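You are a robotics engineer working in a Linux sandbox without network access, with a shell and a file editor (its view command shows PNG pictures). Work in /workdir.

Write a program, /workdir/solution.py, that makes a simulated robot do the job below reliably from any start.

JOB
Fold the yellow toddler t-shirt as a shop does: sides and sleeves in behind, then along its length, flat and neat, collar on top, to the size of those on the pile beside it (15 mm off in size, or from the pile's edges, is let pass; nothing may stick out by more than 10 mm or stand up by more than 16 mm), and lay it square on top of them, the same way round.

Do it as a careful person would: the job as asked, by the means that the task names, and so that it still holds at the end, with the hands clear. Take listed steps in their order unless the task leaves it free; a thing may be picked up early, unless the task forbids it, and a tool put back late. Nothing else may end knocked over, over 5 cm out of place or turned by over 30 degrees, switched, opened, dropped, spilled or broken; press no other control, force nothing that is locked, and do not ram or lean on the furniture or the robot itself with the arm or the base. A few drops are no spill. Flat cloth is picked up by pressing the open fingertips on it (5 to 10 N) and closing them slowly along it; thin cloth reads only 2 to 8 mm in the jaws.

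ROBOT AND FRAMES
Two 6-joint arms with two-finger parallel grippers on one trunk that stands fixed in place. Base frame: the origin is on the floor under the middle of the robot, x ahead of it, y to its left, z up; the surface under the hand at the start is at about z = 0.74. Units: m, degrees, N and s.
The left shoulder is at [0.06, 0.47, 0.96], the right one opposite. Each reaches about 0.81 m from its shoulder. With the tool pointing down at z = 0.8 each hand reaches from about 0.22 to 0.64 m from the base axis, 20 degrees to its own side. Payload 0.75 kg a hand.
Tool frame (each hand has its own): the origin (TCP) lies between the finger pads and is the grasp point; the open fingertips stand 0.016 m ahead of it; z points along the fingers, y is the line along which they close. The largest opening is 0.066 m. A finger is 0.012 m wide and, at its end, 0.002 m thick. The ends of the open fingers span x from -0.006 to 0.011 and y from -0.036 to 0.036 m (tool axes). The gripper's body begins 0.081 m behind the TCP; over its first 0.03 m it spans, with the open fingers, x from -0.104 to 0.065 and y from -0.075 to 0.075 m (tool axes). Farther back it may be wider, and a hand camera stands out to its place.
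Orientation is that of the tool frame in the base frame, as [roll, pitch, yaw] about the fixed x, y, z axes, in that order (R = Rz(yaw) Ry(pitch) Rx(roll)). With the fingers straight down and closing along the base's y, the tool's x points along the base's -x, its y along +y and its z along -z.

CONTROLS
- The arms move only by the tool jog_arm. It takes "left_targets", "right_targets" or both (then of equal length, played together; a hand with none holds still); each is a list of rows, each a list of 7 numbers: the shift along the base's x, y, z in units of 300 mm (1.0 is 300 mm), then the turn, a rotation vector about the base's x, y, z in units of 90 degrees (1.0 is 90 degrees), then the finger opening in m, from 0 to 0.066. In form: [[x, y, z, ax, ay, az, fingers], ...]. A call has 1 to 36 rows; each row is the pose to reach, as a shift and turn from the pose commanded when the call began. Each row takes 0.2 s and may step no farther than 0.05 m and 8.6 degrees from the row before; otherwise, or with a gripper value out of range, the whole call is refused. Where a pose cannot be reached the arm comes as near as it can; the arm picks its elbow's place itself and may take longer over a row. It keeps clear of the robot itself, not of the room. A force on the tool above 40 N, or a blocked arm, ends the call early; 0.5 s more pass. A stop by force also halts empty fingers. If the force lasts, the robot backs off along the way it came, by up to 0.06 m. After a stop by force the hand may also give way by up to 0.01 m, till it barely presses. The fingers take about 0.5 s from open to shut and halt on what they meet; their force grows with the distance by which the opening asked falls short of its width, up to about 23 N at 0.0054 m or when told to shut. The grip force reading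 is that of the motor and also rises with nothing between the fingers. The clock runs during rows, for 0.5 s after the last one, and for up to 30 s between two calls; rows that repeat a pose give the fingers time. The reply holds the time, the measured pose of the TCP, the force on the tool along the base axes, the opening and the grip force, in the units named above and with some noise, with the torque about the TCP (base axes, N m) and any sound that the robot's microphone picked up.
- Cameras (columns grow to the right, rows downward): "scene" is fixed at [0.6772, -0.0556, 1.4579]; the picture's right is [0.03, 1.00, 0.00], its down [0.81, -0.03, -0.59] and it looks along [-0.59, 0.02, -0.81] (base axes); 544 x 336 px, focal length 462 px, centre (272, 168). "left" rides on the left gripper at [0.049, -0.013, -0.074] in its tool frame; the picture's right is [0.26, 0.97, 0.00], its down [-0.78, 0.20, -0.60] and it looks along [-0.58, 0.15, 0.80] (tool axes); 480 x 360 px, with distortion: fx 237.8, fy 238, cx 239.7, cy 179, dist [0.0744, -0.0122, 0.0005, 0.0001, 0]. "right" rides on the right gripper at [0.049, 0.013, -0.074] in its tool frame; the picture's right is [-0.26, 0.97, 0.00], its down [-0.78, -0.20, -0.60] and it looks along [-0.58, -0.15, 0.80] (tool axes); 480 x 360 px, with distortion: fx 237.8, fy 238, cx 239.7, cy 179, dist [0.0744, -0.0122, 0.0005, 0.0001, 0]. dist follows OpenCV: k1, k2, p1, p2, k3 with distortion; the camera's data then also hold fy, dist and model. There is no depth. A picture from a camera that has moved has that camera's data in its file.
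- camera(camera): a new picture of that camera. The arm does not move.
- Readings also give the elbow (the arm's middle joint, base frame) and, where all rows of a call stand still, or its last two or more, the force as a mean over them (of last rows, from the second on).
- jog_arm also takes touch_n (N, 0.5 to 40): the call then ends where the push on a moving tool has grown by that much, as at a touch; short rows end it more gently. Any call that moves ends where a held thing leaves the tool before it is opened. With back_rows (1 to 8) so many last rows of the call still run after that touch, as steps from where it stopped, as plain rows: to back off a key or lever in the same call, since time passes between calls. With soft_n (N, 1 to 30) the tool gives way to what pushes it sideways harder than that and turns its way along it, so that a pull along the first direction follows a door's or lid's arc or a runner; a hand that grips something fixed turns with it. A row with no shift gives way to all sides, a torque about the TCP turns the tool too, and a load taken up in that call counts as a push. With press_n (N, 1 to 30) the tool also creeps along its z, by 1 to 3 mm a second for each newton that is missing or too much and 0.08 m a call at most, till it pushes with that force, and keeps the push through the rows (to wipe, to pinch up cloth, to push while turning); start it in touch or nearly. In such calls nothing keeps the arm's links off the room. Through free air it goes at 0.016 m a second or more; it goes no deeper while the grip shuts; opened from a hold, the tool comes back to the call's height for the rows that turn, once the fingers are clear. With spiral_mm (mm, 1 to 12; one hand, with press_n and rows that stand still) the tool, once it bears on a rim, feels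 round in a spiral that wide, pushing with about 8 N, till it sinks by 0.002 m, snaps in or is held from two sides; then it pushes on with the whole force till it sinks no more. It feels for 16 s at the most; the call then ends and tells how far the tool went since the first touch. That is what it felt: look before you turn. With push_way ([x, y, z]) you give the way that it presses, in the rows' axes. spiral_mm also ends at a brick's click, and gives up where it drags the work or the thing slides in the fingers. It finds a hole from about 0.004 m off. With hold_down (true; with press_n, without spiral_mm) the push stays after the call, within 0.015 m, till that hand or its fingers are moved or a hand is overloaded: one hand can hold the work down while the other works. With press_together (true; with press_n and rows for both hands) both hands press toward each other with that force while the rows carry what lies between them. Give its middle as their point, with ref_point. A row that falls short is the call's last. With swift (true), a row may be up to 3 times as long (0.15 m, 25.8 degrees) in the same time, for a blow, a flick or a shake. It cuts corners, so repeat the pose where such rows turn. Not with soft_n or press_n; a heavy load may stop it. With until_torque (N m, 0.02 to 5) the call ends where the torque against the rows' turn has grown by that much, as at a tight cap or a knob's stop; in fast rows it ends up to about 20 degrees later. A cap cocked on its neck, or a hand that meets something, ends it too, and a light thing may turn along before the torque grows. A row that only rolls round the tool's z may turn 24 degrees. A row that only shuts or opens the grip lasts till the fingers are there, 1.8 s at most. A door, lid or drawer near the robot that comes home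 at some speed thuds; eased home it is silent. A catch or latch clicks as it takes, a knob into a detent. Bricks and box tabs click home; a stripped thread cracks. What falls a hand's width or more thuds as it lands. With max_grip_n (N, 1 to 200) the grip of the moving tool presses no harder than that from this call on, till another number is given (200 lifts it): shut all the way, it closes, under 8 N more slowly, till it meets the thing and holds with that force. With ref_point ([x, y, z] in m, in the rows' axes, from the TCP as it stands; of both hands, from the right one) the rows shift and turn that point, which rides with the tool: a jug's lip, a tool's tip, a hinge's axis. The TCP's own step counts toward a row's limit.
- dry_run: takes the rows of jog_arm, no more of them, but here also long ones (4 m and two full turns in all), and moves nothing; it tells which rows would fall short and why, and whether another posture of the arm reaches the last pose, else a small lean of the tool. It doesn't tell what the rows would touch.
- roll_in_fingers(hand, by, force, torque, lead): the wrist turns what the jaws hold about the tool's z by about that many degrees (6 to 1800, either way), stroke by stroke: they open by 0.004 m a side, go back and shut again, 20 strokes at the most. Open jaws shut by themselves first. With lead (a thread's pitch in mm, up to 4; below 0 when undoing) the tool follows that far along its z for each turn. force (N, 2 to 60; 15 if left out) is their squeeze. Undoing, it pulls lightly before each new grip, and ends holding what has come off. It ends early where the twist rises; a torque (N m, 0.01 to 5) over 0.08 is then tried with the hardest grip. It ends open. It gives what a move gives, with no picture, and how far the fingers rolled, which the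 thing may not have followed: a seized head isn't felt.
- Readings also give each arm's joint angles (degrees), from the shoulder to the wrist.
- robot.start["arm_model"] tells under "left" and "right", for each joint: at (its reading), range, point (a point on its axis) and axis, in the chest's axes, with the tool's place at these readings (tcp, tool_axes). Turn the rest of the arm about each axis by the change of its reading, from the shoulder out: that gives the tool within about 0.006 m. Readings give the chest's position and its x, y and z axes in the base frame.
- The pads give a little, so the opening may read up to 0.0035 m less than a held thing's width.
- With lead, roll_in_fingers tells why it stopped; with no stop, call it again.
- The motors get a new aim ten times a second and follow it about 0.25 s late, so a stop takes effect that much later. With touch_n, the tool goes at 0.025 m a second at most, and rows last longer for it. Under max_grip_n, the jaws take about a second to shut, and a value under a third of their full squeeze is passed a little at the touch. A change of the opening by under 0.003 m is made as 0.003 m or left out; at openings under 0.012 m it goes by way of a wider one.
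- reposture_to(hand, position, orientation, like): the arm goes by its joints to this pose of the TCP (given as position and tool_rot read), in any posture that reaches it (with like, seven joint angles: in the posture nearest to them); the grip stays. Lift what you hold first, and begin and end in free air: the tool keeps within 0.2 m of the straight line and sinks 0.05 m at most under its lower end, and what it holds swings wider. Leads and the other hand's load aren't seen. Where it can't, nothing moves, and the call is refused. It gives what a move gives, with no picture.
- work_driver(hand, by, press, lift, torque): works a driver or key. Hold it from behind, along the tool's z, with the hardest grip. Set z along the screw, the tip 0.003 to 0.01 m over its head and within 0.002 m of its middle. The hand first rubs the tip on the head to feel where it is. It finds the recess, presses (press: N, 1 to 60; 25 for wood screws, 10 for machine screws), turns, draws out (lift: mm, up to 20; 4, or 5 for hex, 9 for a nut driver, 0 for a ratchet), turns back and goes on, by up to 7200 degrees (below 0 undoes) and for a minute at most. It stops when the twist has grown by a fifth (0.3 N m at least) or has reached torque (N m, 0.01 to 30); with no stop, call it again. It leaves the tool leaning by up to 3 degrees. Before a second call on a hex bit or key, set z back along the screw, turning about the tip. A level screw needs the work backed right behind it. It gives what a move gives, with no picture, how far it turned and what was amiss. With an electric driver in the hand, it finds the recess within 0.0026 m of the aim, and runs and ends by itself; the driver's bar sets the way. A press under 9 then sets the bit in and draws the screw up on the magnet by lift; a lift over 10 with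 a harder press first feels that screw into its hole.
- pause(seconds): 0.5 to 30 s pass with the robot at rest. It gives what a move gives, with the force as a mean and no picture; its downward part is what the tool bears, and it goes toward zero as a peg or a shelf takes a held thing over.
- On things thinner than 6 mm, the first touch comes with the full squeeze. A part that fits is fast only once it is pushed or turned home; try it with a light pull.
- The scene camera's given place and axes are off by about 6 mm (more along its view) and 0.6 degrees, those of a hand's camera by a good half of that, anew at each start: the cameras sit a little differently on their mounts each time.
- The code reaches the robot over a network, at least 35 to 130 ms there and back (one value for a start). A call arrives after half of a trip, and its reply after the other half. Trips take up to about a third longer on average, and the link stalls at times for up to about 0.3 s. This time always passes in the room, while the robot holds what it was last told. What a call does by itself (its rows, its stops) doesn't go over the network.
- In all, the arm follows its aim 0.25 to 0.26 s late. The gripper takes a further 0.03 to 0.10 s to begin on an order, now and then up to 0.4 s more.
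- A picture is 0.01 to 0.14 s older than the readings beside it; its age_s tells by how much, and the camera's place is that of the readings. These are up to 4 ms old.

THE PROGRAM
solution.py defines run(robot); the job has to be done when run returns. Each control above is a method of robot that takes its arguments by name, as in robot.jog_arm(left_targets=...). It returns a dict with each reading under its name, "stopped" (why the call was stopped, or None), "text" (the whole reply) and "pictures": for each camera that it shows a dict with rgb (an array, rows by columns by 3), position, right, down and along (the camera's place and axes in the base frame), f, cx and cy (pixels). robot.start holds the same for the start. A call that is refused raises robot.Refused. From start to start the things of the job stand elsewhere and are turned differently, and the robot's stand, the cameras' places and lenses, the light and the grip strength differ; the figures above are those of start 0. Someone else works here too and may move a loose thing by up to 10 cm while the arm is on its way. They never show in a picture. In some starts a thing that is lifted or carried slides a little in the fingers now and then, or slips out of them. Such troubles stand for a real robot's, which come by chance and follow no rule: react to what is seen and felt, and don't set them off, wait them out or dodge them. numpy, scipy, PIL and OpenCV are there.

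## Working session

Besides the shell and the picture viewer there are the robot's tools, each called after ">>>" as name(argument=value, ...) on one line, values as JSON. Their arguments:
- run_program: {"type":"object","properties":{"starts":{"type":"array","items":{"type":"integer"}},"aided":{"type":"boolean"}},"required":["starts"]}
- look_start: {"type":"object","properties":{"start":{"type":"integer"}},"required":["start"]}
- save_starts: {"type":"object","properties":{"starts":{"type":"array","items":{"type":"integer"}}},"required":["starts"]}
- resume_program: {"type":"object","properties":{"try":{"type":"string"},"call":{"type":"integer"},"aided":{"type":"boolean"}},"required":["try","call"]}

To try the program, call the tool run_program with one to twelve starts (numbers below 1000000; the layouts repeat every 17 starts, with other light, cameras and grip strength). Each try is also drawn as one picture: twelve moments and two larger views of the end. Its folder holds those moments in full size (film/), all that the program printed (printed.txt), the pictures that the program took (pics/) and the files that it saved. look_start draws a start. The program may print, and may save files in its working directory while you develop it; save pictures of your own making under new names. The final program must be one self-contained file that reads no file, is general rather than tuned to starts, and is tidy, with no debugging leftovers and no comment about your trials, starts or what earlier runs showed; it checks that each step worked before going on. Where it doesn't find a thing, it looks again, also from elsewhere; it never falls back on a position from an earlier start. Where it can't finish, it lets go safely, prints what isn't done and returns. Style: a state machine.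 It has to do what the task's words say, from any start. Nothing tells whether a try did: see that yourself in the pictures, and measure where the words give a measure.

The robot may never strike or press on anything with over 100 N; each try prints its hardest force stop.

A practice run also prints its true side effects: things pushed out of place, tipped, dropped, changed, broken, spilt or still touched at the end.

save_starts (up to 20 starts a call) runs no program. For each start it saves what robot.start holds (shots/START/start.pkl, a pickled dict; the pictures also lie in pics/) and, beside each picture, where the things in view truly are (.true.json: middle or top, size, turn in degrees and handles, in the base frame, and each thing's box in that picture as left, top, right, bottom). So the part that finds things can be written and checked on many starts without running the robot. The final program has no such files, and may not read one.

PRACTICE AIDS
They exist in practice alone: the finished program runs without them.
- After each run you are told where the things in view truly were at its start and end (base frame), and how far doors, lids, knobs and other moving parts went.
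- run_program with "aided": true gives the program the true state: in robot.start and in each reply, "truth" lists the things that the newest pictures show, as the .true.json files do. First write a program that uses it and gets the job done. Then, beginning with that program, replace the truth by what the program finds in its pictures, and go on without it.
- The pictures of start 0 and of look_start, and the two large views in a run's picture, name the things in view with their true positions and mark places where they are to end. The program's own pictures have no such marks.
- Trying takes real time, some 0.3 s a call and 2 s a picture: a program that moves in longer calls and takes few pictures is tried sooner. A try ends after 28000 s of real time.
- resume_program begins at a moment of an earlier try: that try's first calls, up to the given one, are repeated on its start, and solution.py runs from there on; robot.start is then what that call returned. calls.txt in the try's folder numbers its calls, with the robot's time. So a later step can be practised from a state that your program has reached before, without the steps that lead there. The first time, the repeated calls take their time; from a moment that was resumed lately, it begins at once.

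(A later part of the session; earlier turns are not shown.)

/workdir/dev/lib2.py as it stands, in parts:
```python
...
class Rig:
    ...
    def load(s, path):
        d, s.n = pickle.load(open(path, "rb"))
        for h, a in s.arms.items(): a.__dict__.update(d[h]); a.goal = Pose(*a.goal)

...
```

```bash
cd /workdir; ls runs | tail -14; cat dev/show.py; cat dev/top.py; cat dev/hmap.py; cat dev/mock.py; cat dev/t15.py; cat dev/t13.py; grep -h "RESULT\|^{" runs/015*/log.txt | cut -c1-260 | head -60
```

```text
014_start974
014_start992
015_start1020
015_start1040
015_start1061
015_start1085
015_start1097
015_start1113
015_start1137
015_start1145
015_start1167
015_start1186
015_start1191
015_start1219
"""show.py BATCH STARTS|all cols height  tag:cam[:k] ...   pictures taken after the call with that tag"""
import sys, glob, cv2, pickle, numpy as np
sys.path.insert(0,'/workdir/dev'); from mont import mont
def pics(d):
    out=[]; tag='start'; cnt={}; k=0
    for x in pickle.load(open(d+'/rec.pkl','rb')):
        if 'pic' in x: out.append((tag,k,x['cam'],x))
        elif x['n']!=cnt.get('n'):
            tag=x['tag']; k=cnt[tag]=cnt.get(tag,-1)+1; cnt['n']=x['n']
    return out
def dirs(b,st):
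    ds=sorted(glob.glob(f'/workdir/runs/{b}_start*'), key=lambda d:(int(d.split('start')[1])//17)%12)
    return ds if st=='all' else [f'/workdir/runs/{b}_start{s}' for s in st.split(',')]
if __name__=='__main__':
    b,st,cols,h=sys.argv[1:5]; ims=[]
    for d in dirs(b,st):
        P=pics(d)
        if len(sys.argv)==5: print(d,[(t,k,c[0]) for t,k,c,_ in P]); continue
        for spec in sys.argv[5:]:
            t,c,*k=spec.split(':'); m=[p for p in P if p[0]==t and p[2][0]==c]
            try: p=m[int(k[0]) if k else 0]; i=p[3]['pic']['rgb'][...,::-1]
            except IndexError: i=np.zeros((360,480,3),np.uint8)
            i=cv2.resize(i[::-1,::-1] if c!='s' else i,(480,360)).copy(); cv2.putText(i,d.split('start')[1]+' '+spec,(4,16),0,0.55,(0,0,255),1); ims.append(i)
    if ims: mont(ims,int(cols),int(h))
"""top.py BATCH STARTS cols tag... : top views in the frame of the blue shirt (truth) with its box"""
import sys; a=sys.argv; sys.argv=['x']
from ortho import *
import re
b,st,cols=a[1:4]; ims=[]; ppm=1050
for d in dirs(b,st):
    P=pics(d); A=arms(d)
    for tag in a[4:]:
        xs=[p[3] for p in P if p[0]==tag and p[2]=='right']; B=None
        for x in xs:
            t=x['truth']; t=t['things'] if isinstance(t,dict) else t
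            B=next((q for q in t if 'blue' in q['name']),B)
        if B is None:
            m=re.findall(r'blue \[([-\d.]+), ([-\d.]+), [\d.]+\] ([-\d.]+)',open(d+'/log.txt').read())[-1]; B=dict(centre=[float(m[0]),float(m[1])],yaw=float(m[2]))
        o=np.r_[B['centre'][:2],0.78]; R=M['rz'](B['yaw']+90)
        im=ortho([view(A,x) for x in xs][-3:],-.14,.14,-.14,.14,0.014,ppm,o,R)
        cv2.rectangle(im,(int(.05*ppm),int(.0405*ppm)),(int(.23*ppm),int(.2395*ppm)),(255,0,0),1)
        cv2.putText(im,d.split('start')[1]+' '+tag,(4,16),0,0.55,(0,0,255),1); ims.append(im)
mont(ims,int(cols),ims[0].shape[0])
"""hmap.py BATCH STARTS cols tag... : plane-sweep heights over the pile"""
import sys; a=sys.argv; sys.argv=['x']
from ortho import *
import re, scipy.ndimage as ndi
b,st,cols=a[1:4]; ims=[]; ppm=700
for d in dirs(b,st):
    P=pics(d); A=arms(d); L=open(d+'/log.txt').read()
    for tag in a[4:]:
        xs=[p[3] for p in P if p[0]==tag and p[2]=='right'][-3:]
        m=re.findall(r'blue \[([-\d.]+), ([-\d.]+), [\d.]+\] ([-\d.]+)',L)[-1]; o=np.r_[float(m[0]),float(m[1]),0.78]; R=M['rz'](float(m[2])+90)
        V=[view(A,x) for x in xs]; us=np.arange(.13,-.13,-1/ppm); G=np.stack(np.broadcast_arrays(us[:,None],us[None],0.0),-1)@R.T+o
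        tex=[]
        for v in V:
            g=np.log(v.raw.astype(np.float32)+8).mean(2); g=cv2.GaussianBlur(g,(0,0),0.8)-cv2.GaussianBlur(g,(0,0),4); tex.append((g,cv2.erode((~v.dark).astype(np.uint8),np.ones((7,7)))))
        zs=np.arange(-0.045,0.06,0.0015); C=[]
        for z in zs:
            S=[(v.sample(g,G+[0,0,z]),v.sample(k,G+[0,0,z])>0.99) for v,(g,k) in zip(V,tex)]; num=0; den=0
            for i in range(len(S)):
                for j in range(i):
                    w=(S[i][1]&S[j][1]).astype(np.float32); bl=lambda x:cv2.GaussianBlur(x*w,(0,0),4)
                    ww=bl(np.ones_like(w)); num=num+ww*bl(S[i][0]*S[j][0])/np.sqrt(bl(S[i][0]**2)*bl(S[j][0]**2)+1e-14); den=den+ww
            C.append(num/(den+0.2))
        C=ndi.gaussian_filter(np.array(C),(1,2,2)); H=zs[C.argmax(0)]; ok=C.max(0)>0.2
        im=cv2.applyColorMap((np.clip(H/0.05,0,1)*255).astype(np.uint8),cv2.COLORMAP_JET); im[~ok]=0
        im=cv2.resize(im,(290,290)); top=re.findall('RESULT '+tag+r' top (\S+)',L)
        cv2.putText(im,d.split('start')[1]+f' {tag} top {top[-1] if top else ""} med {1000*np.median(H[45:-45,55:-45]):.0f}',(4,16),0,0.5,(255,255,255),1); ims.append(im)
mont(ims,int(cols),ims[0].shape[0])
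"""Ideal robot for catching coding slips: python3 mock.py START"""
import sys, os, pickle, json, glob, math, copy
import numpy as np, cv2
n = int(sys.argv[1]); os.makedirs(f'/tmp/mock/start{n}', exist_ok=True); os.chdir(f'/tmp/mock/start{n}')
if os.path.exists('log.txt'): os.remove('log.txt')
S = {}; exec(open('/workdir/solution.py').read(), S)
M = {}; exec(open('/workdir/dev/lib1.py').read() + open('/workdir/dev/see2.py').read(), M); M['LOG'] = lambda x: None
Rot, rotv = M['Rot'], M['rotv']
class Robot:
    class Refused(Exception): pass
    def __init__(s):
        d = pickle.load(open(f'/workdir/shots/{n % 17}/start.pkl', 'rb')); T = {}
        for f in glob.glob(f'/workdir/shots/{n % 17}/pics/*.true.json'):
            for t in json.load(open(f))['things']: T[t['name']] = t
        d['truth'] = dict(things=list(T.values())); s.start = d; s.now = {k: v for k, v in d.items() if k != 'pictures'}
        s.arms = {h: M['Arm'](h, d) for h in ('left', 'right')}; s.t = 0; s.T = T
        s.cmd = {h: (a.read_p, a.read_R) for h, a in s.arms.items()}; s.q = {h: a.q for h, a in s.arms.items()}
        s.cam = {}
        for h, a in s.arms.items():
            p = d['pictures'][h]; s.cam[h] = (a.read_R.T @ (p['position'] - a.read_p), a.read_R.T @ np.array([p['right'], p['down'], p['along']]).T)
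    def jog_arm(s, left_targets=None, right_targets=None, **kw):
        for h, rows in (('left', left_targets), ('right', right_targets)):
            if rows is None: continue
            assert 1 <= len(rows) <= 36; p0, R0 = s.cmd[h]; a = s.arms[h]; k = len(rows)
            for r in rows:
                p, R = p0 + 0.3 * np.array(r[:3]), rotv(np.array(r[3:6]) * math.pi / 2) @ R0
                assert np.linalg.norm(p - s.cmd[h][0]) <= 0.05 and np.linalg.norm(M['logm'](R @ s.cmd[h][1].T)) <= math.radians(8.6) and 0 <= r[6] <= 0.066
                s.cmd[h] = p, R; s.q[h], e = a.ik(p, R, s.q[h])
                s.bad = getattr(s, 'bad', 0) + (e > 0.003)
                if e > 0.003 and s.bad < 4: print('unreachable', h, p.round(3), np.degrees(s.q[h]).round())
            q = s.q[h] + a.SAG * a.fk(s.q[h])[3]; p, R = a.fk(q)[:2]
            s.now.update({h + '_position': p.tolist(), h + '_tool_rot': Rot.from_matrix(R).as_euler('xyz', degrees=True).tolist(), h + '_opening': max(rows[-1][6], 0.002), h + '_joint angles': np.insert(np.degrees(q), 2, 0).tolist()})
        s.t += 0.2 * k + 0.6
        return dict(s.now, clock=round(s.t, 1), stopped=None, text='', pictures={})
    def dry_run(s, **kw): return dict(text='every row is in reach')
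    def pause(s, seconds): s.t += seconds; return dict(s.now, clock=round(s.t, 1), stopped=None, text='', pictures={})
    def camera(s, camera):
        p = dict(s.start['pictures'][camera])
        if camera != 'scene':
            t, R = np.array(s.now[camera + '_position']), Rot.from_euler('xyz', s.now[camera + '_tool_rot'], degrees=True).as_matrix()
            c, Q = t + R @ s.cam[camera][0], R @ s.cam[camera][1]
            p.update(position=c, right=Q[:, 0], down=Q[:, 1], along=Q[:, 2])
            v = M['View'](p); im = np.full_like(p['rgb'], 220)
            F = M['true_frame'](s.T['yellow toddler t-shirt']) if s.t < 9 else M['Frame']([0.275, 0], 0)
            dense = lambda P: np.concatenate([np.linspace(a, b, 10) for a, b in zip(P, np.roll(P, -1, 0))])
            cv2.fillPoly(im, [(v.pixels(dense(np.array([F.at(u, w, 0.003) for u, w in M['OUTLINE']]))) * 8).astype(np.int32)], (220, 175, 70), shift=3)
            b = s.T.get('folded blue t-shirt')
            if b: cv2.fillPoly(im, [(v.pixels(dense(np.array([np.array(b['centre']) + M['rz'](b['yaw']) @ [i * 0.09, j * 0.1, 0.008] for i, j in ((1, 1), (1, -1), (-1, -1), (-1, 1))]))) * 8).astype(np.int32)], (70, 110, 160), shift=3)
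            p['rgb'] = im
        return dict(s.now, clock=round(s.t, 1), stopped=None, text='', pictures={camera: p}, truth=list(s.T.values()))
r = Robot(); S['run'](r); print('done, sim time', round(r.t, 1))
import sys, time; sys.argv=['x']
from ortho import *
import re
for d in dirs('015','all'):
    P=pics(d); A=arms(d); L=open(d+'/log.txt').read(); out=[]
    m=re.findall(r'blue \[([-\d.]+), ([-\d.]+), [\d.]+\] ([-\d.]+)',L)[-1]; F=M['Frame']([float(m[0]),float(m[1])],float(m[2])+90); F.o[2]=0.78
    for tag in ('laid','patted'):
        xs=[p[3] for p in P if p[0]==tag and p[2]=='right']; t=xs[-1]['truth']; t=t['things'] if isinstance(t,dict) else t
        y=[q for q in t if 'yellow' in q['name']][0]; n=(np.array(y['neck'])-F.o)@F.R; t0=time.time()
        at,yaw,sc=M['find_collar']([view(A,x) for x in xs],F,0.013); out.append(f"{tag} true {(n*1000).round()[:2]} err {((at-n[:2])*1000).round()} yaw {yaw:.0f} sc {sc:.3f} {time.time()-t0:.1f}s")
    v=view(A,pick(P,'haul:r')); E=v.edges(v.blue_border(),0.771,0.008); uv=(E[:,:2]-F.o[:2])@F.R[:2,:2]; nn=E[:,2:]@F.R[:2,:2]; k=(nn[:,1]<-0.8)&(abs(uv[:,0])<0.07)&(abs(uv[:,1]+0.086)<0.03)
    out.append(f"edge n={k.sum()} v={np.percentile(uv[k,1],[20,50,80]).round(4)*1000 if k.any() else ''}")
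    v=view(A,pick(P,'pile0:r')); E=v.edges(v.blue_border(),0.771,0.008); mid,_=M['patch_middle']([v],'blue',0.77); p,good=M['fit_pack'](E,mid)
    m=re.search(r'PILE err (\[.*?\]) (\S+) size .*? (\[[^\[]*?\]) (\S+)\n',L); B=np.array(eval(m[3]))
    out.append(f"P {((p[:2]-B[:2])@F.R[:2,:2]*1000).round()} {np.degrees(p[2])-float(m[4]):.1f} {(p[3:]*1000).round()} {len(good)}/{len(E)}")
    print(d[-4:],' | '.join(out))
import sys; sys.argv=['x']
from ortho import *
import re, ast
for d in dirs('015','all'):
    L=open(d+'/log.txt').read(); c=ast.literal_eval(L.split('\n')[0].split(' hems')[0]); R=pickle.load(open(d+'/rec.pkl','rb'))
    m=re.search(r'PILE err (\[.*?\]) (\S+) size .*? (\[[^\[]*?\]) (\S+)\n',L); err=np.array(eval(m[1]))/1000; B=np.array(eval(m[3])); yaw=float(m[4]); Q=M['rz'](yaw)
    def tip(tag,k=-1): 
        t=re.findall(r'\[\d+ '+tag+r'\].*\n(?:    l .*\n)?    r tip=(\[.*?\]) err=(\[.*?\])',L)[k]; return (np.array(eval(t[0]))-np.r_[B[:2],0.78])@Q*1000, np.array(eval(t[1]))@Q
    g=lambda tag:[eval(x) for x in re.findall(r'RESULT '+tag+r' top \S+ c (\[.*?\]) box (\[\[.*?\]\]) neck (\[.*?\]) own (\[\[.*?\]\])',L)[-1]]
    T=[x for x in R if 'pic' in x]; P=pics(d); x=pick(P,'edge hover:r:-1'); t=x['truth']; t=t['things'] if isinstance(t,dict) else t; y=[q for q in t if 'yellow' in q['name']][0]
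    cy=(np.array(y['centre'])-np.r_[B[:2],0.78])@Q*1000; near=re.findall(r'NEAR edge right (\[.*?\])',L)
    sh,she=tip('edge shut'); h,he=tip('haul'); H=g('held'); La=g('laid')
    print(d[-4:],c['way'],c['bl'],c['inner'],'Perr',(np.r_[err,0]@Q*1000).round()[:2],'pack c',cy.round()[:2],'near',near,'grip-c',(sh-cy).round()[:2],'| end tip',h.round(),'err',he.round(),'c-tip',(np.array(H[0])-h).round()[:2],'laid c',La[0][:2],'neck-c',La[2][1]-La[0][1])
{'way': 'A', 'bl': -30, 'fl': 0, 'inner': 0.03, 'gap': 0.01, 'crease': 0, 'stroke': 0.0, 'pz': 0.008, 'nz': 0.008} hems [0, 1]
    RESULT pack top 44 c [-10, -2, 13] box [[59, 106, 20], [-94, 81, 26], [-85, -84, 18], [98, -81, 14]] neck [85, -4, 2] own [[98, -56, 11], [62, 101, 13], [9, -45, 6], [5, 36, 16]] blue [0.438, -0.461, 0.77] -94.0
    RESULT slid top 41 c [-10, 1, 12] box [[-92, 87, 26], [-88, -79, 17], [97, -79, 15], [64, 109, 11]] neck [85, -2, 2] own [[97, -54, 11], [67, 100, 7], [9, -43, 6], [6, 39, 14]] blue [0.438, -0.461, 0.77] -94.0
    RESULT held top 38 c [11, 70, 0] box [[86, 176, -6], [-83, 98, -19], [-18, -66, 25], [95, 13, 8]] neck [86, 176, -6] own [[100, 110, -29], [31, 13, 26], [11, 132, -24], [29, 124, -25]] blue [0.437, -0.464, 0.77] -94.0
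    RESULT laid top 37 c [11, 73, -2] box [[85, 179, -17], [-83, 98, -23], [-14, -66, 18], [95, 14, 9]] neck [85, 179, -17] own [[101, 113, -31], [47, 6, 29], [10, 135, -29], [29, 126, -28]] blue [0.437, -0.464, 0.77] -94.0
    RESULT patted top 32 c [11, 73, -4] box [[84, 181, -20], [-84, 99, -25], [-19, -66, 12], [93, 14, 11]] neck [84, 181, -20] own [[101, 114, -32], [63, -13, 27], [9, 136, -31], [29, 126, -28]] blue [0.437, -0.464, 0.77] -94.0
    RESULT nudged [0, 15] 0 top 33 c [11, 77, -6] box [[80, 188, -29], [-83, 100, -28], [-13, -62, 13], [94, 15, 11]] neck [80, 188, -29] own [[104, 117, -35], [63, -11, 25], [8, 137, -34], [30, 127, -29]] blue [0.437, -0.464, 0.77] -94.0
    RESULT nudged [0, 0] 8 top 32 c [11, 77, -6] box [[80, 188, -29], [-83, 100, -29], [-13, -63, 12], [94, 15, 11]] neck [80, 188, -29] own [[104, 117, -35], [63, -10, 25], [8, 137, -34], [30, 127, -28]] blue [0.437, -0.464, 0.77] -94.0
{'way': 'A', 'bl': -55, 'fl': 25, 'inner': 0.036, 'gap': 0.025, 'crease': 1, 'stroke': 0.022, 'pz': 0.004, 'nz': 0.004} hems [1, 2]
    RESULT pack top 40 c [-13, 3, 12] box [[84, 98, 20], [-97, 96, 20], [-92, -86, 10], [86, -82, 22]] neck [86, 0, 2] own [[79, -66, 23], [84, 81, 19], [-5, -32, 12], [2, 38, 18]] blue [0.5, -0.384, 0.77] -70.0
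    RESULT creased top 33 c [-10, 4, 11] box [[83, 102, 20], [-99, 92, 17], [-86, -88, 5], [89, -84, 5]] neck [90, 5, 2] own [[88, -62, 16], [84, 85, 19], [0, -30, 12], [4, 40, 18]] blue None None
    RESULT slid top 35 c [-12, 2, 11] box [[84, 94, 24], [-98, 93, 18], [-91, -87, 5], [85, -90, 6]] neck [88, -1, 2] own [[85, -67, 16], [85, 76, 21], [-3, -30, 10], [1, 35, 15]] blue [0.5, -0.384, 0.77] -70.0
    RESULT held top 68 c [4, 11, 12] box [[93, 97, -7], [-78, 99, -1], [-50, -76, 42], [89, -97, 12]] neck [99, 20, 8] own [[98, 72, -16], [89, -69, 8], [17, 44, 9], [20, -26, 6]] blue [0.504, -0.397, 0.77] -72.0
    RESULT laid top 50 c [3, 11, 9] box [[93, 98, -6], [-78, 99, -3], [-72, -72, 42], [88, -100, 4]] neck [100, 22, 8] own [[98, 72, -16], [90, -71, 10], [17, 45, 9], [20, -25, 5]] blue [0.504, -0.397, 0.77] -72.0
    RESULT stroked top 46 c [2, 10, 9] box [[102, 87, -20], [-78, 99, -2], [-77, -73, 37], [88, -101, 4]] neck [100, 19, 7] own [[98, 72, -16], [91, -72, 11], [17, 45, 9], [20, -25, 5]] blue [0.504, -0.397, 0.77] -72.0
    RESULT patted top 38 c [2, 10, 8] box [[101, 89, -22], [-79, 100, -2], [-84, -75, 28], [88, -102, 15]] neck [99, 20, 8] own [[99, 74, -17], [89, -73, 12], [16, 45, 9], [20, -25, 5]] blue [0.504, -0.397, 0.77] -72.0
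    RESULT nudged [15, 0] 0 top 38 c [3, 9, 8] box [[102, 88, -23], [-78, 99, 5], [-82, -72, 29], [88, -102, 14]] neck [101, 20, 7] own [[99, 73, -17], [90, -73, 12], [17, 45, 9], [21, -25, 5]] blue None None
    RESULT nudged [0, -15] 0 top 36 c [3, 8, 8] box [[102, 88, -23], [-78, 99, 8], [-83, -74, 27], [88, -103, 13]] neck [102, 17, 6] own [[99, 73, -17], [90, -74, 12], [18, 43, 9], [20, -26, 5]] blue [0.504, -0.397, 0.77] -72.0
{'way': 'A', 'bl': 0, 'fl': 25, 'inner': 0.03, 'gap': 0.01, 'crease': 0, 'stroke': 0.026, 'pz': 0.008, 'nz': 0.012} hems [2, 3]
    RESULT pack top 38 c [-15, -1, 12] box [[-100, 85, 10], [-95, -85, 25], [83, -86, 25], [86, 80, 16]] neck [81, -3, 2] own [[91, -49, 8], [84, 54, 12], [-1, -39, 10], [3, 44, 13]] blue [0.337, -0.364, 0.77] -73.0
    RESULT slid top 36 c [-10, 5, 11] box [[93, 82, 27], [-90, 97, 8], [-95, -74, 25], [84, -86, 23]] neck [86, -2, 2] own [[92, -49, 7], [91, 55, 11], [3, -34, 8], [11, 49, 11]] blue [0.337, -0.364, 0.77] -73.0
    RESULT held top 62 c [4, 10, 15] box [[79, 108, 9], [-89, 72, 9], [-28, -66, 34], [104, -64, 18]] neck [94, 32, 8] own [[95, 72, 5], [100, -28, 8], [15, 48, 20], [27, -34, 5]] blue [0.337, -0.364, 0.77] -73.0
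    RESULT laid top 62 c [3, 5, 14] box [[73, 109, 7], [-89, 72, 9], [-37, -88, 29], [107, -73, 9]] neck [95, 26, 8] own [[95, 74, 4], [102, -36, 17], [15, 47, 20], [28, -35, 6]] blue [0.337, -0.364, 0.77] -73.0
    RESULT stroked top 55 c [2, 4, 13] box [[84, 100, -7], [-89, 72, 9], [-41, -92, 20], [108, -78, 7]] neck [96, 22, 8] own [[95, 74, 2], [104, -42, 18], [15, 46, 20], [29, -35, 7]] blue [0.337, -0.364, 0.77] -73.0
    RESULT patted top 42 c [1, 5, 11] box [[84, 104, -7], [-89, 74, 7], [-63, -86, 33], [107, -77, 6]] neck [94, 24, 9] own [[96, 76, 3], [104, -40, 18], [15, 47, 18], [28, -34, 7]] blue [0.337, -0.364, 0.77] -73.0
    RESULT nudged [0, 15] 0 top 44 c [1, 7, 11] box [[84, 103, -8], [-90, 75, 6], [-62, -83, 35], [108, -76, 7]] neck [94, 28, 9] own [[96, 76, 2], [103, -39, 18], [15, 48, 20], [29, -31, 6]] blue [0.337, -0.364, 0.77] -73.0
    RESULT nudged [0, 0] 8 top 42 c [1, 7, 11] box [[83, 103, -8], [-90, 75, 6], [-63, -84, 33], [108, -76, 7]] neck [94, 29, 9] own [[96, 76, 2], [103, -39, 18], [15, 48, 20], [29, -31, 6]] blue [0.337, -0.364, 0.77] -73.0
{'way': 'A', 'bl': -45, 'fl': 0, 'inner': 0.036, 'gap': 0.01, 'crease': 1, 'stroke': 0.0, 'pz': 0.004, 'nz': 0.008} hems [3, 4]
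    RESULT pack top 38 c [-14, 1, 11] box [[-89, 89, 14], [-92, -91, 7], [77, -91, 6], [68, 92, 8]] neck [85, -4, 2] own [[90, -33, 5], [83, 54, 7], [-2, -27, 6], [6, 39, 15]] blue [0.518, -0.357, 0.77] -91.0
    RESULT creased top 37 c [-11, 2, 10] box [[-89, 88, 11], [-85, -93, 6], [81, -86, 7], [69, 96, 7]] neck [89, 0, 2] own [[93, -28, 5], [84, 58, 8], [2, -25, 5], [7, 41, 15]] blue [0.518, -0.357, 0.77] -91.0
    RESULT slid top 38 c [-14, -2, 10] box [[69, 89, 7], [-88, 88, 12], [-94, -92, 6], [73, -94, 7]] neck [85, -8, 2] own [[88, -38, 5], [83, 50, 7], [-3, -29, 5], [5, 34, 15]] blue [0.518, -0.357, 0.77] -91.0
    RESULT held top 65 c [-5, 20, 12] box [[94, 98, -9], [-101, 87, -2], [-58, -63, 46], [81, -64, 7]] neck [87, 49, 7] own [[89, 76, 1], [81, -3, 13], [1, 40, 11], [26, -2, 5]] blue [0.518, -0.368, 0.77] -88.0
    RESULT laid top 57 c [-6, 20, 11] box [[94, 98, -9], [-101, 87, -3], [-58, -70, 41], [81, -65, 4]] neck [88, 50, 7] own [[89, 77, 1], [81, -2, 11], [2, 42, 10], [27, -1, 6]] blue [0.518, -0.368, 0.77] -88.0
    RESULT patted top 47 c [-6, 19, 9] box [[95, 97, -8], [-102, 88, -4], [-66, -75, 28], [84, -67, 2]] neck [88, 49, 7] own [[89, 77, 2], [82, -6, 10], [2, 42, 11], [27, -2, 6]] blue [0.518, -0.368, 0.77] -88.0
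    RESULT nudged [15, 0] 0 top 47 c [-5, 20, 9] box [[95, 97, -9], [-101, 88, -2], [-64, -72, 30], [84, -67, 2]] neck [89, 51, 6] own [[90, 78, 3], [83, -7, 10], [3, 42, 11], [28, -1, 6]] blue [0.518, -0.368, 0.77] -88.0
    RESULT nudged [0, -15] 0 top 44 c [-5, 17, 9] box [[96, 92, -3], [-100, 89, 5], [-68, -76, 25], [85, -67, 2]] neck [90, 43, 6] own [[90, 78, 3], [83, -15, 10], [5, 37, 10], [28, -2, 6]] blue [0.518, -0.368, 0.77] -88.0
{'way': 'B', 'bl': -30, 'fl': 25, 'inner': 0.03, 'gap': 0.025, 'crease': 1, 'stroke': 0.022, 'pz': 0.008, 'nz': 0.004} hems [4, 5]
    RESULT pack top 41 c [-17, -4, 12] box [[-105, 83, 16], [-96, -89, 24], [81, -91, 18], [71, 88, 8]] neck [84, -8, 2] own [[83, -64, 6], [70, 32, 6], [5, -34, 11], [1, 39, 15]] blue [0.484, -0.399, 0.77] -100.0
    RESULT creased top 34 c [-12, -3, 10] box [[-106, 79, 14], [-91, -92, 14], [90, -88, 9], [71, 95, 7]] neck [88, -1, 2] own [[90, -57, 5], [72, 38, 6], [12, -30, 11], [2, 41, 15]] blue None None
    RESULT slid top 33 c [-16, -2, 10] box [[-106, 85, 14], [-100, -87, 15], [81, -94, 21], [71, 92, 7]] neck [84, -5, 2] own [[84, -61, 5], [70, 35, 6], [7, -31, 9], [2, 42, 14]] blue [0.484, -0.399, 0.77] -100.0
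    RESULT slid top 33 c [-16, -2, 10] box [[-106, 85, 14], [-99, -87, 14], [82, -94, 21], [71, 92, 7]] neck [85, -5, 2] own [[84, -61, 5], [70, 35, 6], [8, -32, 8], [2, 42, 13]] blue [0.484, -0.399, 0.77] -100.0
    RESULT held top 57 c [-6, 17, 12] box [[76, 115, 0], [-98, 88, 7], [-63, -74, 47], [83, -60, 7]] neck [89, 38, 4] own [[87, 90, -3], [74, -6, 10], [9, 50, 10], [20, -20, 10]] blue [0.482, -0.406, 0.77] -98.0
    RESULT laid top 46 c [-7, 17, 11] box [[-98, 89, 7], [-76, -75, 42], [86, -56, 26], [76, 115, 0]] neck [90, 38, 3] own [[87, 90, -4], [75, -6, 10], [10, 51, 10], [21, -19, 10]] blue [0.482, -0.406, 0.77] -98.0
    RESULT stroked top 32 c [-8, 14, 10] box [[-97, 89, 11], [-84, -85, 20], [86, -66, 20], [71, 113, -3]] neck [90, 29, 3] own [[86, 91, -3], [76, -8, 10], [11, 50, 10], [21, -19, 10]] blue [0.482, -0.406, 0.77] -98.0
    RESULT patted top 28 c [-8, 14, 9] box [[-99, 88, 10], [-86, -84, 14], [84, -66, 17], [69, 113, -2]] neck [89, 30, 3] own [[86, 91, -3], [75, -9, 10], [11, 50, 10], [20, -20, 10]] blue [0.482, -0.406, 0.77] -98.0
    RESULT nudged [0, 15] 0 top 29 c [-7, 15, 9] box [[-99, 88, 11], [-85, -81, 19], [85, -64, 19], [69, 114, -7]] neck [90, 31, 2] own [[87, 93, -2], [75, -8, 10], [12, 50, 10], [21, -18, 10]] blue [0.482, -0.406, 0.77] -98.0
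    RESULT nudged [0, 0] 8 top 28 c [-7, 16, 9] box [[-99, 88, 11], [-84, -82, 19], [90, -54, 22], [69, 114, -6]] neck [91, 36, 10] own [[87, 93, -2], [76, -8, 10], [10, 51, 10], [21, -17, 10]] blue [0.482, -0.406, 0.77] -98.0
{'way': 'B', 'bl': -55, 'fl': 0, 'inner': 0.03, 'gap': 0.01, 'crease': 0, 'stroke': 0.0, 'pz': 0.004, 'nz': 0.012} hems [5, 0]
    RESULT pack top 48 c [-9, -4, 12] box [[-89, 86, 27], [-82, -93, 23], [82, -93, 6], [85, 83, 5]] neck [93, -6, 2] own [[84, -65, 22], [74, 35, 6], [14, -35, 12], [12, 34, 15]] blue [0.298, -0.39, 0.77] -118.0
    RESULT slid top 45 c [-9, -2, 12] box [[-87, 89, 28], [-84, -90, 22], [80, -93, 7], [87, 82, 5]] neck [92, -6, 2] own [[85, -65, 18], [75, 34, 6], [14, -34, 10], [12, 32, 14]] blue [0.298, -0.39, 0.77] -118.0
    RESULT held top 57 c [-1, 17, 14] box [[-85, 102, 8], [-69, -65, 53], [73, -68, 4], [90, 108, -8]] neck [93, 30, 8] own [[89, 95, -4], [79, -27, 15], [22, 51, 12], [25, -16, 6]] blue [0.298, -0.39, 0.77] -118.0
    RESULT laid top 45 c [-2, 17, 13] box [[-85, 102, 7], [-78, -75, 33], [85, -62, 33], [90, 108, -9]] neck [93, 30, 6] own [[89, 95, -4], [79, -27, 14], [21, 52, 10], [25, -15, 6]] blue [0.298, -0.39, 0.77] -118.0
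    RESULT patted top 40 c [-2, 17, 12] box [[-84, 103, 7], [-79, -78, 26], [85, -64, 31], [90, 108, -9]] neck [92, 29, 6] own [[89, 95, -4], [79, -28, 15], [22, 51, 10], [25, -15, 6]] blue [0.298, -0.39, 0.77] -118.0
    RESULT nudged [15, 0] 0 top 39 c [-1, 17, 12] box [[-84, 103, 11], [-78, -79, 26], [88, -64, 23], [81, 116, 3]] neck [96, 30, 3] own [[89, 95, -5], [79, -28, 14], [23, 51, 10], [25, -16, 6]] blue [0.298, -0.39, 0.77] -118.0
    RESULT nudged [0, -15] 0 top 37 c [-1, 15, 12] box [[-85, 101, 14], [-80, -80, 22], [94, -59, 21], [90, 107, -10]] neck [96, 27, 3] own [[89, 95, -5], [79, -28, 14], [23, 51, 10], [25, -16, 6]] blue [0.298, -0.39, 0.77] -118.0
{'way': 'B', 'bl': 0, 'fl': 0, 'inner': 0.036, 'gap': 0.025, 'crease': 1, 'stroke': 0.026, 'pz': 0.008, 'nz': 0.008} hems [0, 3]
    RESULT pack top 39 c [-9, -1, 12] box [[80, 84, 4], [-97, 86, 21], [-87, -88, 9], [81, -88, 10]] neck [89, -4, 2] own [[89, -47, 14], [84, 48, 6], [6, -30, 11], [5, 38, 19]] blue [0.518, -0.366, 0.77] -71.0
    RESULT creased top 34 c [-6, 0, 11] box [[81, 87, 4], [-99, 84, 16], [-82, -88, 4], [95, -77, 11]] neck [92, 0, 2] own [[95, -42, 14], [86, 53, 6], [11, -29, 11], [7, 39, 19]] blue None None
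    RESULT slid top 32 c [-9, -2, 10] box [[82, 81, 4], [-98, 87, 17], [-92, -85, 4], [88, -83, 12]] neck [89, -7, 2] own [[89, -48, 14], [85, 46, 6], [7, -32, 10], [7, 37, 16]] blue [0.518, -0.366, 0.77] -71.0
    RESULT held top 64 c [2, 10, 15] box [[81, 110, 8], [-85, 85, 8], [-55, -65, 52], [92, -60, 40]] neck [96, 29, 7] own [[104, 55, 12], [92, -44, 17], [17, 42, 13], [22, -30, 5]] blue [0.518, -0.368, 0.77] -71.0
```

```bash
cd /workdir/dev; cat ortho.py; python3 top.py 015 all 4 patted; ls ../runs/015_start1040; cat ../runs/015_start1040/printed.txt | head -30
```

```text
"""ortho.py BATCH STARTS cols x0 x1 y0 y1 z ppm spec[+spec] ..."""
import sys, glob, cv2, pickle, numpy as np, os
sys.path.insert(0,'/workdir/dev'); from mont import mont; from show import pics, dirs
M={}; exec(open('/workdir/dev/lib2.py').read()+open('/workdir/dev/see3.py').read(),M); M['LOG']=lambda x:None
def arms(d):
    st=pickle.load(open(sorted(glob.glob(d+'/state_*.pkl'),key=os.path.getmtime)[-1],'rb'))[0]; A={}
    for h,v in st.items(): a=object.__new__(M['Arm']); a.__dict__.update(v); A[h]=a
    return A
def view(A,x):
    a=A.get(x['cam'])
    if a: a.q=x['q']
    return M['View'](x['pic'],a)
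def pick(P,spec):
    t,c,*k=spec.split(':'); m=[p for p in P if p[0]==t and p[2][0]==c]
    return m[int(k[0]) if k else 0][3]
def ortho(V,x0,x1,y0,y1,z,ppm,o=None,R=None):
    xs=np.arange(x1,x0,-1/ppm); ys=np.arange(y1,y0,-1/ppm)
    G=np.stack(np.broadcast_arrays(xs[:,None],ys[None],z),-1).astype(float)
    if o is not None: G=G@R.T+o
    out=np.zeros(G.shape,np.float32); best=np.zeros(G.shape[:2])
    for v in V:
        ok=v.sample(cv2.erode((~v.dark).astype(np.uint8),np.ones((3,3))),G)>0.9
        d=G-v.c; w=ok*(d@v.R[:,2]>0)*(-d[...,2])/np.linalg.norm(d,axis=-1)**2.5
        im=v.sample(v.rgb,G); m=w>best; out[m]=im[m]; best[m]=w[m]
    im=np.ascontiguousarray(np.clip(out*215,0,255).astype(np.uint8)[...,::-1])
    for x in np.arange(np.ceil(x0*20)/20,x1,0.05):
        for y in np.arange(np.ceil(y0*20)/20,y1,0.05): cv2.circle(im,(int((y1-y)*ppm),int((x1-x)*ppm)),1,(255,0,0),-1)
    return im
if __name__=='__main__':
    b,st,cols=sys.argv[1:4]; box=list(map(float,sys.argv[4:10])); ims=[]
    for d in dirs(b,st):
        P=pics(d); A=arms(d)
        for spec in sys.argv[10:]:
            try: im=ortho([view(A,pick(P,s)) for s in spec.split('+')],*box)
            except IndexError: im=ortho([],*box)
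            cv2.putText(im,d.split('start')[1],(4,16),0,0.55,(0,0,255),1); ims.append(im)
    mont(ims,int(cols),ims[0].shape[0])
calls.txt
film
film.png
log.txt
pics
printed.txt
rec.pkl
solution.py
state_edge.pkl
state_half.pkl
state_hem.pkl
state_laid.pkl
state_last.pkl
state_pack.pkl
state_patted.pkl
state_slid.pkl
state_strip.pkl
```

View /tmp/a.png

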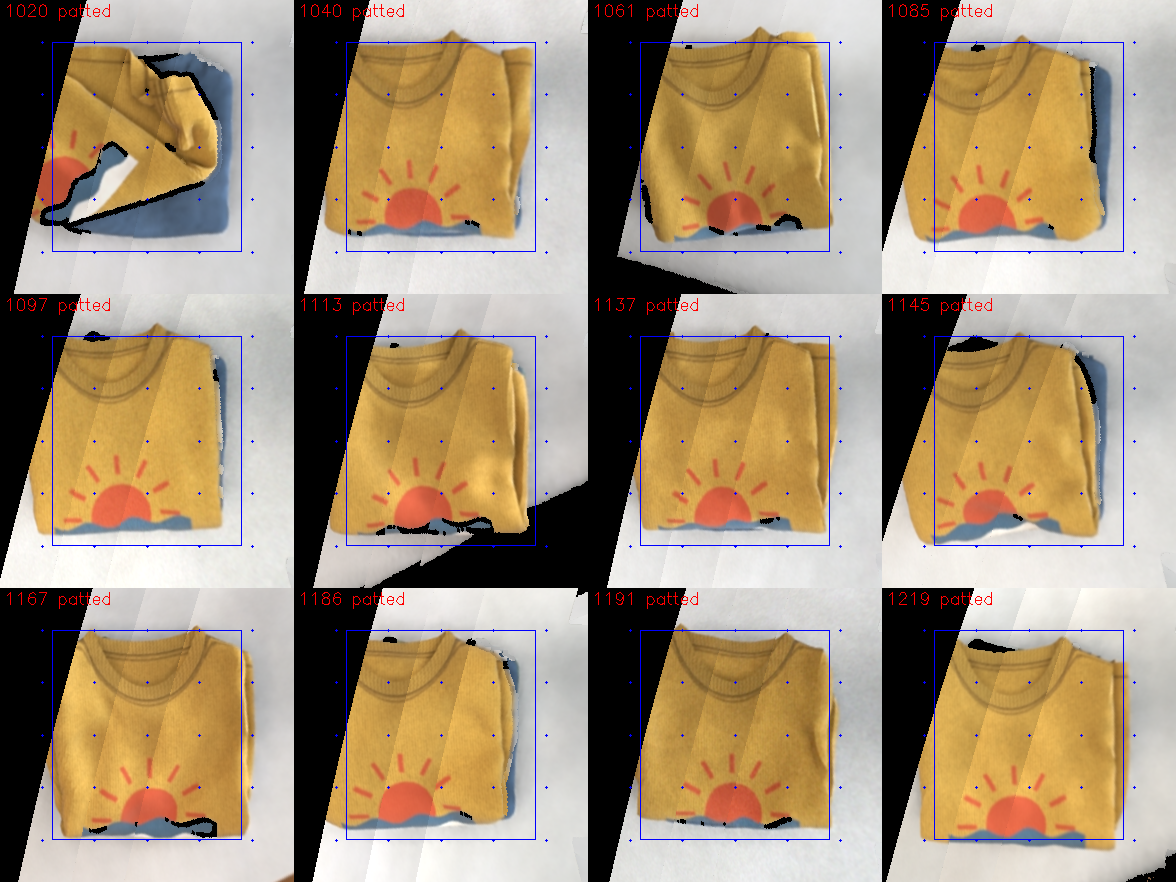

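```bash
cd /workdir/dev; grep -h "PILE err" ../runs/015*/log.txt; python3 - <<'E'
import pickle
R=pickle.load(open('/workdir/runs/015_start1191/rec.pkl','rb'))
x=[r for r in R if 'pic' in r][-1]; print(x['truth'])
E
grep "^\[" ../runs/015_start1191/log.txt | sed 's/\] t=/ /' | awk '{printf "%s; ", $0}' | cut -c1-5000; grep -h "RESULT" ../runs/015_start1191/log.txt ../runs/015_start1167/log.txt | cut -c1-230
```

```text
    PILE err [-1, 2] 0.5 size [193, 174] 120/121 [0.438, -0.461, 0.77] -4.0
    PILE err [0, -2] -0.4 size [191, 171] 157/157 [0.5, -0.384, 0.77] 20.0
    PILE err [5, 1] 0.3 size [195, 171] 157/158 [0.337, -0.364, 0.77] 17.0
    PILE err [0, 0] -0.3 size [192, 171] 148/148 [0.518, -0.357, 0.77] -1.0
    PILE err [6, 3] 0.7 size [193, 173] 188/188 [0.484, -0.399, 0.77] -10.0
    PILE err [1, 3] 0.2 size [194, 173] 161/161 [0.298, -0.39, 0.77] -28.0
    PILE err [-3, -1] 0.0 size [191, 171] 141/141 [0.518, -0.366, 0.77] 19.0
    PILE err [1, 5] -0.5 size [192, 173] 145/145 [0.516, -0.366, 0.77] -17.0
    PILE err [-4, -2] -0.1 size [193, 173] 86/86 [0.48, -0.498, 0.77] -28.0
    PILE err [-2, 6] 0.9 size [193, 173] 173/173 [0.473, -0.401, 0.77] 13.0
    PILE err [-2, -1] -0.3 size [193, 173] 156/156 [0.45, -0.418, 0.77] 17.0
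    PILE err [-6, -2] -0.3 size [192, 173] 200/200 [0.379, -0.396, 0.77] -27.0
[{'name': 'yellow toddler t-shirt', 'centre': [0.45, -0.413, 0.792], 'corners': [[0.529, -0.302, 0.779], [0.351, -0.351, 0.792], [0.403, -0.526, 0.785], [0.549, -0.467, 0.807]], 'top_z': 0.819, 'own_corners': [[0.529, -0.311, 0.781], [0.539, -0.439, 0.782], [0.461, -0.373, 0.791], [0.48, -0.429, 0.786]], 'lies_open': 0.29, 'neck': [0.538, -0.386, 0.787]}, {'name': 'folded blue t-shirt', 'centre': [0.45, -0.418, 0.77], 'size': [0.18, 0.199, 0.02], 'yaw': -73.0, 'tilt': 0, 'foot_top_z': [0.76, 0.781]}, {'name': 'folded green t-shirt', 'centre': [0.457, -0.419, 0.75], 'size': [0.18, 0.199, 0.02], 'yaw': -76.0, 'tilt': 0, 'foot_top_z': [0.737, 0.762]}]
[1 view 1.4 ; [4 view 3.0 ; [7 view 5.2 ; [10 view 7.2 ; [13 hover 9.4 ; [14 drag 13.0 ; [15 view 14.4 ; [18 view 16.2 ; [21 hem hover 18.5 ; [23 hem press 20.4 ; [24 hem shut 23.4 ; [26 arc 26.4 ; [27 back 27.4 ; [29 open 28.5 ; [31 off 30.4 ; [33 sleeve hover 33.0 ; [35 sleeve press 35.1 ; [36 sleeve shut 38.1 ; [38 arc 42.4 ; [39 open 43.5 ; [40 off 45.3 ; [41 half 46.9 ; [44 clear 48.6 ; [45 hem hover 50.6 ; [47 hem press 52.5 ; [48 hem shut 55.5 ; [50 arc 56.8 stopped in row 4 (right hand): the held thing left the tool; the commanded pose is now the measured one; [52 open 58.1 ; [54 off 59.9 ; [56 sleeve hover 62.4 ; [58 sleeve press 64.5 ; [59 sleeve shut 67.5 ; [61 arc 71.7 ; [62 open 72.9 ; [63 off 74.7 ; [64 clear 76.5 ; [65 strip 79.6 ; [68 length hover 81.8 ; [71 length press 83.8 ; [72 length shut 86.7 ; [75 pull 90.1 ; [79 over 93.2 ; [82 open 99.1 ; [83 off 100.9 ; [84 pack 102.1 ; [87 pack 103.2 ; [90 pile0 106.4 ; [92 slide hover 110.3 ; [93 slide press 111.7 ; [94 slide 115.9 ; [95 up 117.3 ; [96 slid 120.3 ; [98 slid 121.4 ; [100 edge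 hover 124.9 ; [102 edge press 127.2 ; [103 edge shut 130.2 ; [105 lift 131.8 ; [109 haul 134.4 ; [112 haul 135.9 ; [115 haul 138.2 ; [118 haul 139.5 ; [122 open 140.7 ; [123 off 142.4 ; [124 laid 145.6 ; [126 laid 146.7 ; [128 laid 147.7 ; [131 pat hover 149.5 ; [132 stroke 154.5 ; [134 pat 161.6 ; [135 patted 162.9 ; [137 patted 164.0 ; [139 patted 165.1 ; [142 nudge hover 166.8 ; [143 nudge 169.8 ; [145 nudge hover 170.9 ; [146 nudge 173.9 ; [148 end 175.3 ; 
    RESULT pack top 37 c [-8, -1, 13] box [[-94, 87, 10], [-85, -87, 11], [93, -85, 28], [77, 86, 9]] neck [90, 1, 2] own [[91, -64, 15], [84, 37, 6], [10, -36, 8], [3, 45, 15]] blue [0.45, -0.418, 0.77] -73.0
    RESULT slid top 36 c [-11, -2, 12] box [[77, 82, 8], [-94, 88, 9], [-91, -85, 11], [90, -91, 27]] neck [88, -4, 2] own [[88, -69, 14], [81, 34, 6], [6, -39, 6], [3, 43, 13]] blue [0.45, -0.418, 0.77] -73.0
    RESULT held top 64 c [3, 7, 16] box [[106, 92, -3], [-71, 91, 8], [-64, -79, 49], [74, -76, 43]] neck [95, 14, 14] own [[106, 75, 4], [82, -46, 4], [23, 40, 10], [25, -21, 7]] blue [0.45, -0.418, 0.77] -73.0
    RESULT laid top 47 c [3, 5, 15] box [[105, 91, -3], [-71, 91, 8], [-71, -88, 28], [75, -79, 35]] neck [95, 14, 14] own [[106, 75, 4], [82, -46, 4], [23, 40, 10], [25, -21, 6]] blue [0.45, -0.418, 0.77] -73.0
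    RESULT stroked top 43 c [3, 2, 14] box [[105, 91, -6], [-70, 89, 13], [-75, -92, 13], [83, -85, 27]] neck [93, 0, 9] own [[105, 74, 0], [82, -47, 4], [23, 39, 10], [25, -21, 6]] blue [0.45, -0.418, 0.77] -73.0
    RESULT patted top 40 c [2, 3, 12] box [[109, 88, 1], [-74, 92, 12], [-80, -88, 24], [82, -80, 27]] neck [92, 1, 8] own [[107, 78, 2], [79, -46, 2], [23, 38, 10], [25, -21, 6]] blue [0.45, -0.418, 0.77] -73.0
    RESULT nudged [0, 15] 0 top 40 c [1, 5, 12] box [[109, 88, -1], [-75, 93, 12], [-77, -90, 5], [84, -76, 31]] neck [93, 3, 7] own [[107, 79, 1], [79, -46, 2], [23, 39, 11], [25, -20, 6]] blue [0.45, -0.418, 0.77] -73.0
    RESULT nudged [0, 0] 8 top 39 c [1, 5, 12] box [[109, 88, -1], [-75, 93, 12], [-77, -90, 5], [80, -76, 27]] neck [94, 5, 7] own [[107, 79, 1], [79, -46, 2], [24, 40, 11], [25, -19, 6]] blue [0.45, -0.418, 0.77] -73.0
    RESULT pack top 38 c [-17, 2, 12] box [[75, 87, 4], [-105, 86, 18], [-93, -87, 3], [85, -82, 18]] neck [85, -1, 2] own [[90, -51, 8], [71, 52, 6], [-3, -32, 11], [-5, 42, 17]] blue [0.48, -0.498, 0.77] -118.0
    RESULT slid top 38 c [-13, 3, 11] box [[-99, 88, 18], [-92, -85, 3], [88, -83, 18], [79, 87, 4]] neck [88, 0, 2] own [[93, -53, 6], [76, 51, 6], [1, -32, 8], [1, 40, 14]] blue [0.48, -0.498, 0.77] -118.0
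    RESULT held top 61 c [-6, 11, 15] box [[-97, 86, 15], [-58, -75, 44], [84, -86, 17], [85, 110, -4]] neck [90, 32, 8] own [[92, 80, 7], [84, -46, 13], [4, 39, 10], [12, -25, 6]] blue [0.48, -0.498, 0.77] -118.0
    RESULT laid top 46 c [-7, 7, 12] box [[-97, 86, 15], [-74, -87, 19], [81, -91, 8], [85, 110, -4]] neck [89, 30, 8] own [[92, 80, 7], [84, -48, 12], [3, 39, 10], [12, -25, 6]] blue [0.48, -0.498, 0.77] -118.0
    RESULT stroked top 35 c [-6, 0, 11] box [[-91, 80, 17], [-85, -90, 18], [82, -96, 3], [86, 109, -4]] neck [94, 2, 6] own [[92, 80, 9], [85, -53, 10], [6, 36, 10], [12, -25, 5]] blue [0.48, -0.498, 0.77] -118.0
    RESULT patted top 30 c [-7, 1, 10] box [[-93, 81, 11], [-90, -90, 13], [82, -96, 4], [85, 109, -7]] neck [91, 5, 7] own [[93, 81, 9], [84, -54, 10], [7, 36, 10], [13, -25, 5]] blue [0.48, -0.498, 0.77] -118.0
    RESULT nudged [0, 15] 0 top 31 c [-8, 2, 10] box [[-93, 81, 11], [-90, -89, 16], [82, -96, 4], [85, 109, -7]] neck [92, 7, 6] own [[93, 81, 8], [84, -54, 10], [7, 36, 10], [13, -25, 5]] blue [0.48, -0.498, 0.77] -118.0
    RESULT nudged [0, 0] 8 top 31 c [-8, 2, 10] box [[-93, 81, 11], [-90, -89, 15], [82, -96, 3], [85, 109, -7]] neck [92, 7, 6] own [[93, 81, 8], [84, -54, 11], [6, 37, 10], [13, -25, 5]] blue [0.48, -0.498, 0.77] -118.0
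```

```bash
cd /workdir/dev; cat crop.py; cat zoom.py; python3 show.py 015 1167 4 300; ls ../runs/015_start1167/film
```

```text
"""crop.py BATCH STARTS cols size half spec... : crops about the yellow patch, enlarged"""
import sys; a=sys.argv; sys.argv=['x']
from ortho import *
b,st,cols,size,half=a[1:6]; half=int(half); ims=[]
for d in dirs(b,st):
    P=pics(d)
    for spec in a[6:]:
        try:
            x=pick(P,spec); v=M['View'](x['pic']); m=v.yellow; im=x['pic']['rgb'][...,::-1]
            c=np.argwhere(m).mean(0).astype(int) if m.any() else np.array(m.shape)//2
            im=np.pad(im,((half,half),(half,half),(0,0)))[c[0]:c[0]+2*half,c[1]:c[1]+2*half]
            if x['cam']!='scene': im=im[::-1,::-1]
        except IndexError: im=np.zeros((9,9,3),np.uint8)
        im=cv2.resize(im,(int(size),)*2,interpolation=cv2.INTER_CUBIC); cv2.putText(im,d.split('start')[1]+' '+spec,(4,16),0,0.5,(0,0,255),1); ims.append(im)
mont(ims,int(cols),int(size))
"""zoom.py BATCH STARTS cols size  spec@x,y,z,half ... : crops about a base-frame point (or 'tip'), enlarged"""
import sys; a=sys.argv; sys.argv=['x']
from ortho import *
b,st,cols,size=a[1:5]; ims=[]
for d in dirs(b,st):
    P=pics(d); A=arms(d)
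    for full in a[5:]:
        spec,at=full.split('@'); at=at.split(','); half=int(at[-1])
        try:
            x=pick(P,spec); v=view(A,x); im=x['pic']['rgb'][...,::-1]
            c=(v.pixels(np.array(list(map(float,at[:3]))))[::-1] if at[0]!='tip' else np.array([150,240+(-6 if x['cam']=='left' else 6)])).astype(int).clip(0,np.array(im.shape[:2]))
            im=np.pad(im,((half,half),(half,half),(0,0)))[c[0]:c[0]+2*half,c[1]:c[1]+2*half]
            if x['cam']!='scene': im=im[::-1,::-1]
        except IndexError: im=np.zeros((9,9,3),np.uint8)
        im=cv2.resize(im,(int(size),)*2,interpolation=cv2.INTER_CUBIC); cv2.putText(im,d.split('start')[1]+' '+spec,(4,16),0,0.5,(0,0,255),1); ims.append(im)
mont(ims,int(cols),int(size))
/workdir/runs/015_start1167 [('view', 0, 'l'), ('view', 0, 'r'), ('view', 1, 'l'), ('view', 1, 'r'), ('view', 2, 'l'), ('view', 2, 'r'), ('view', 3, 'l'), ('view', 3, 'r'), ('view', 4, 'l'), ('view', 4, 'r'), ('view', 5, 'l'), ('view', 5, 'r'), ('view', 6, 'l'), ('view', 6, 'r'), ('view', 7, 'l'), ('view', 7, 'r'), ('hem hover', 0, 'l'), ('hem shut', 0, 'l'), ('arc', 0, 'l'), ('open', 0, 'l'), ('off', 0, 'l'), ('sleeve hover', 0, 'l'), ('sleeve shut', 0, 'l'), ('half', 0, 'l'), ('half', 0, 'r'), ('hem hover', 1, 'r'), ('hem shut', 1, 'r'), ('arc', 2, 'r'), ('open', 2, 'r'), ('off', 2, 'r'), ('sleeve hover', 1, 'r'), ('sleeve shut', 1, 'r'), ('strip', 0, 'l'), ('strip', 0, 'r'), ('length hover', 0, 'l'), ('length hover', 0, 'r'), ('length shut', 0, 'l'), ('length shut', 0, 'r'), ('pull', 0, 'l'), ('pull', 0, 'r'), ('pull', 0, 's'), ('over', 0, 'l'), ('over', 0, 'r'), ('pack', 0, 'l'), ('pack', 0, 'r'), ('pack', 1, 'l'), ('pack', 1, 'r'), ('pile0', 0, 'r'), ('slid', 0, 'r'), ('slid', 1, 'r'), ('edge hover', 0, 'r'), ('edge shut', 0, 'r'), ('lift',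 0, 'l'), ('lift', 0, 'r'), ('haul', 0, 's'), ('haul', 0, 'l'), ('haul', 1, 's'), ('haul', 1, 'l'), ('haul', 2, 's'), ('haul', 2, 'l'), ('haul', 3, 's'), ('haul', 3, 'l'), ('haul', 3, 'r'), ('laid', 0, 'r'), ('laid', 1, 'r'), ('laid', 2, 'r'), ('laid', 2, 'l'), ('stroke', 0, 'r'), ('patted', 0, 'r'), ('patted', 1, 'r'), ('patted', 2, 'r'), ('patted', 2, 'l'), ('nudge', 0, 'r'), ('nudge', 1, 'r'), ('end', 0, 'r')]
00_0s.png
01_21s.png
02_35s.png
03_54s.png
04_73s.png
05_91s.png
06_109s.png
07_125s.png
08_152s.png
09_156s.png
10_165s.png
11_194s.png
```

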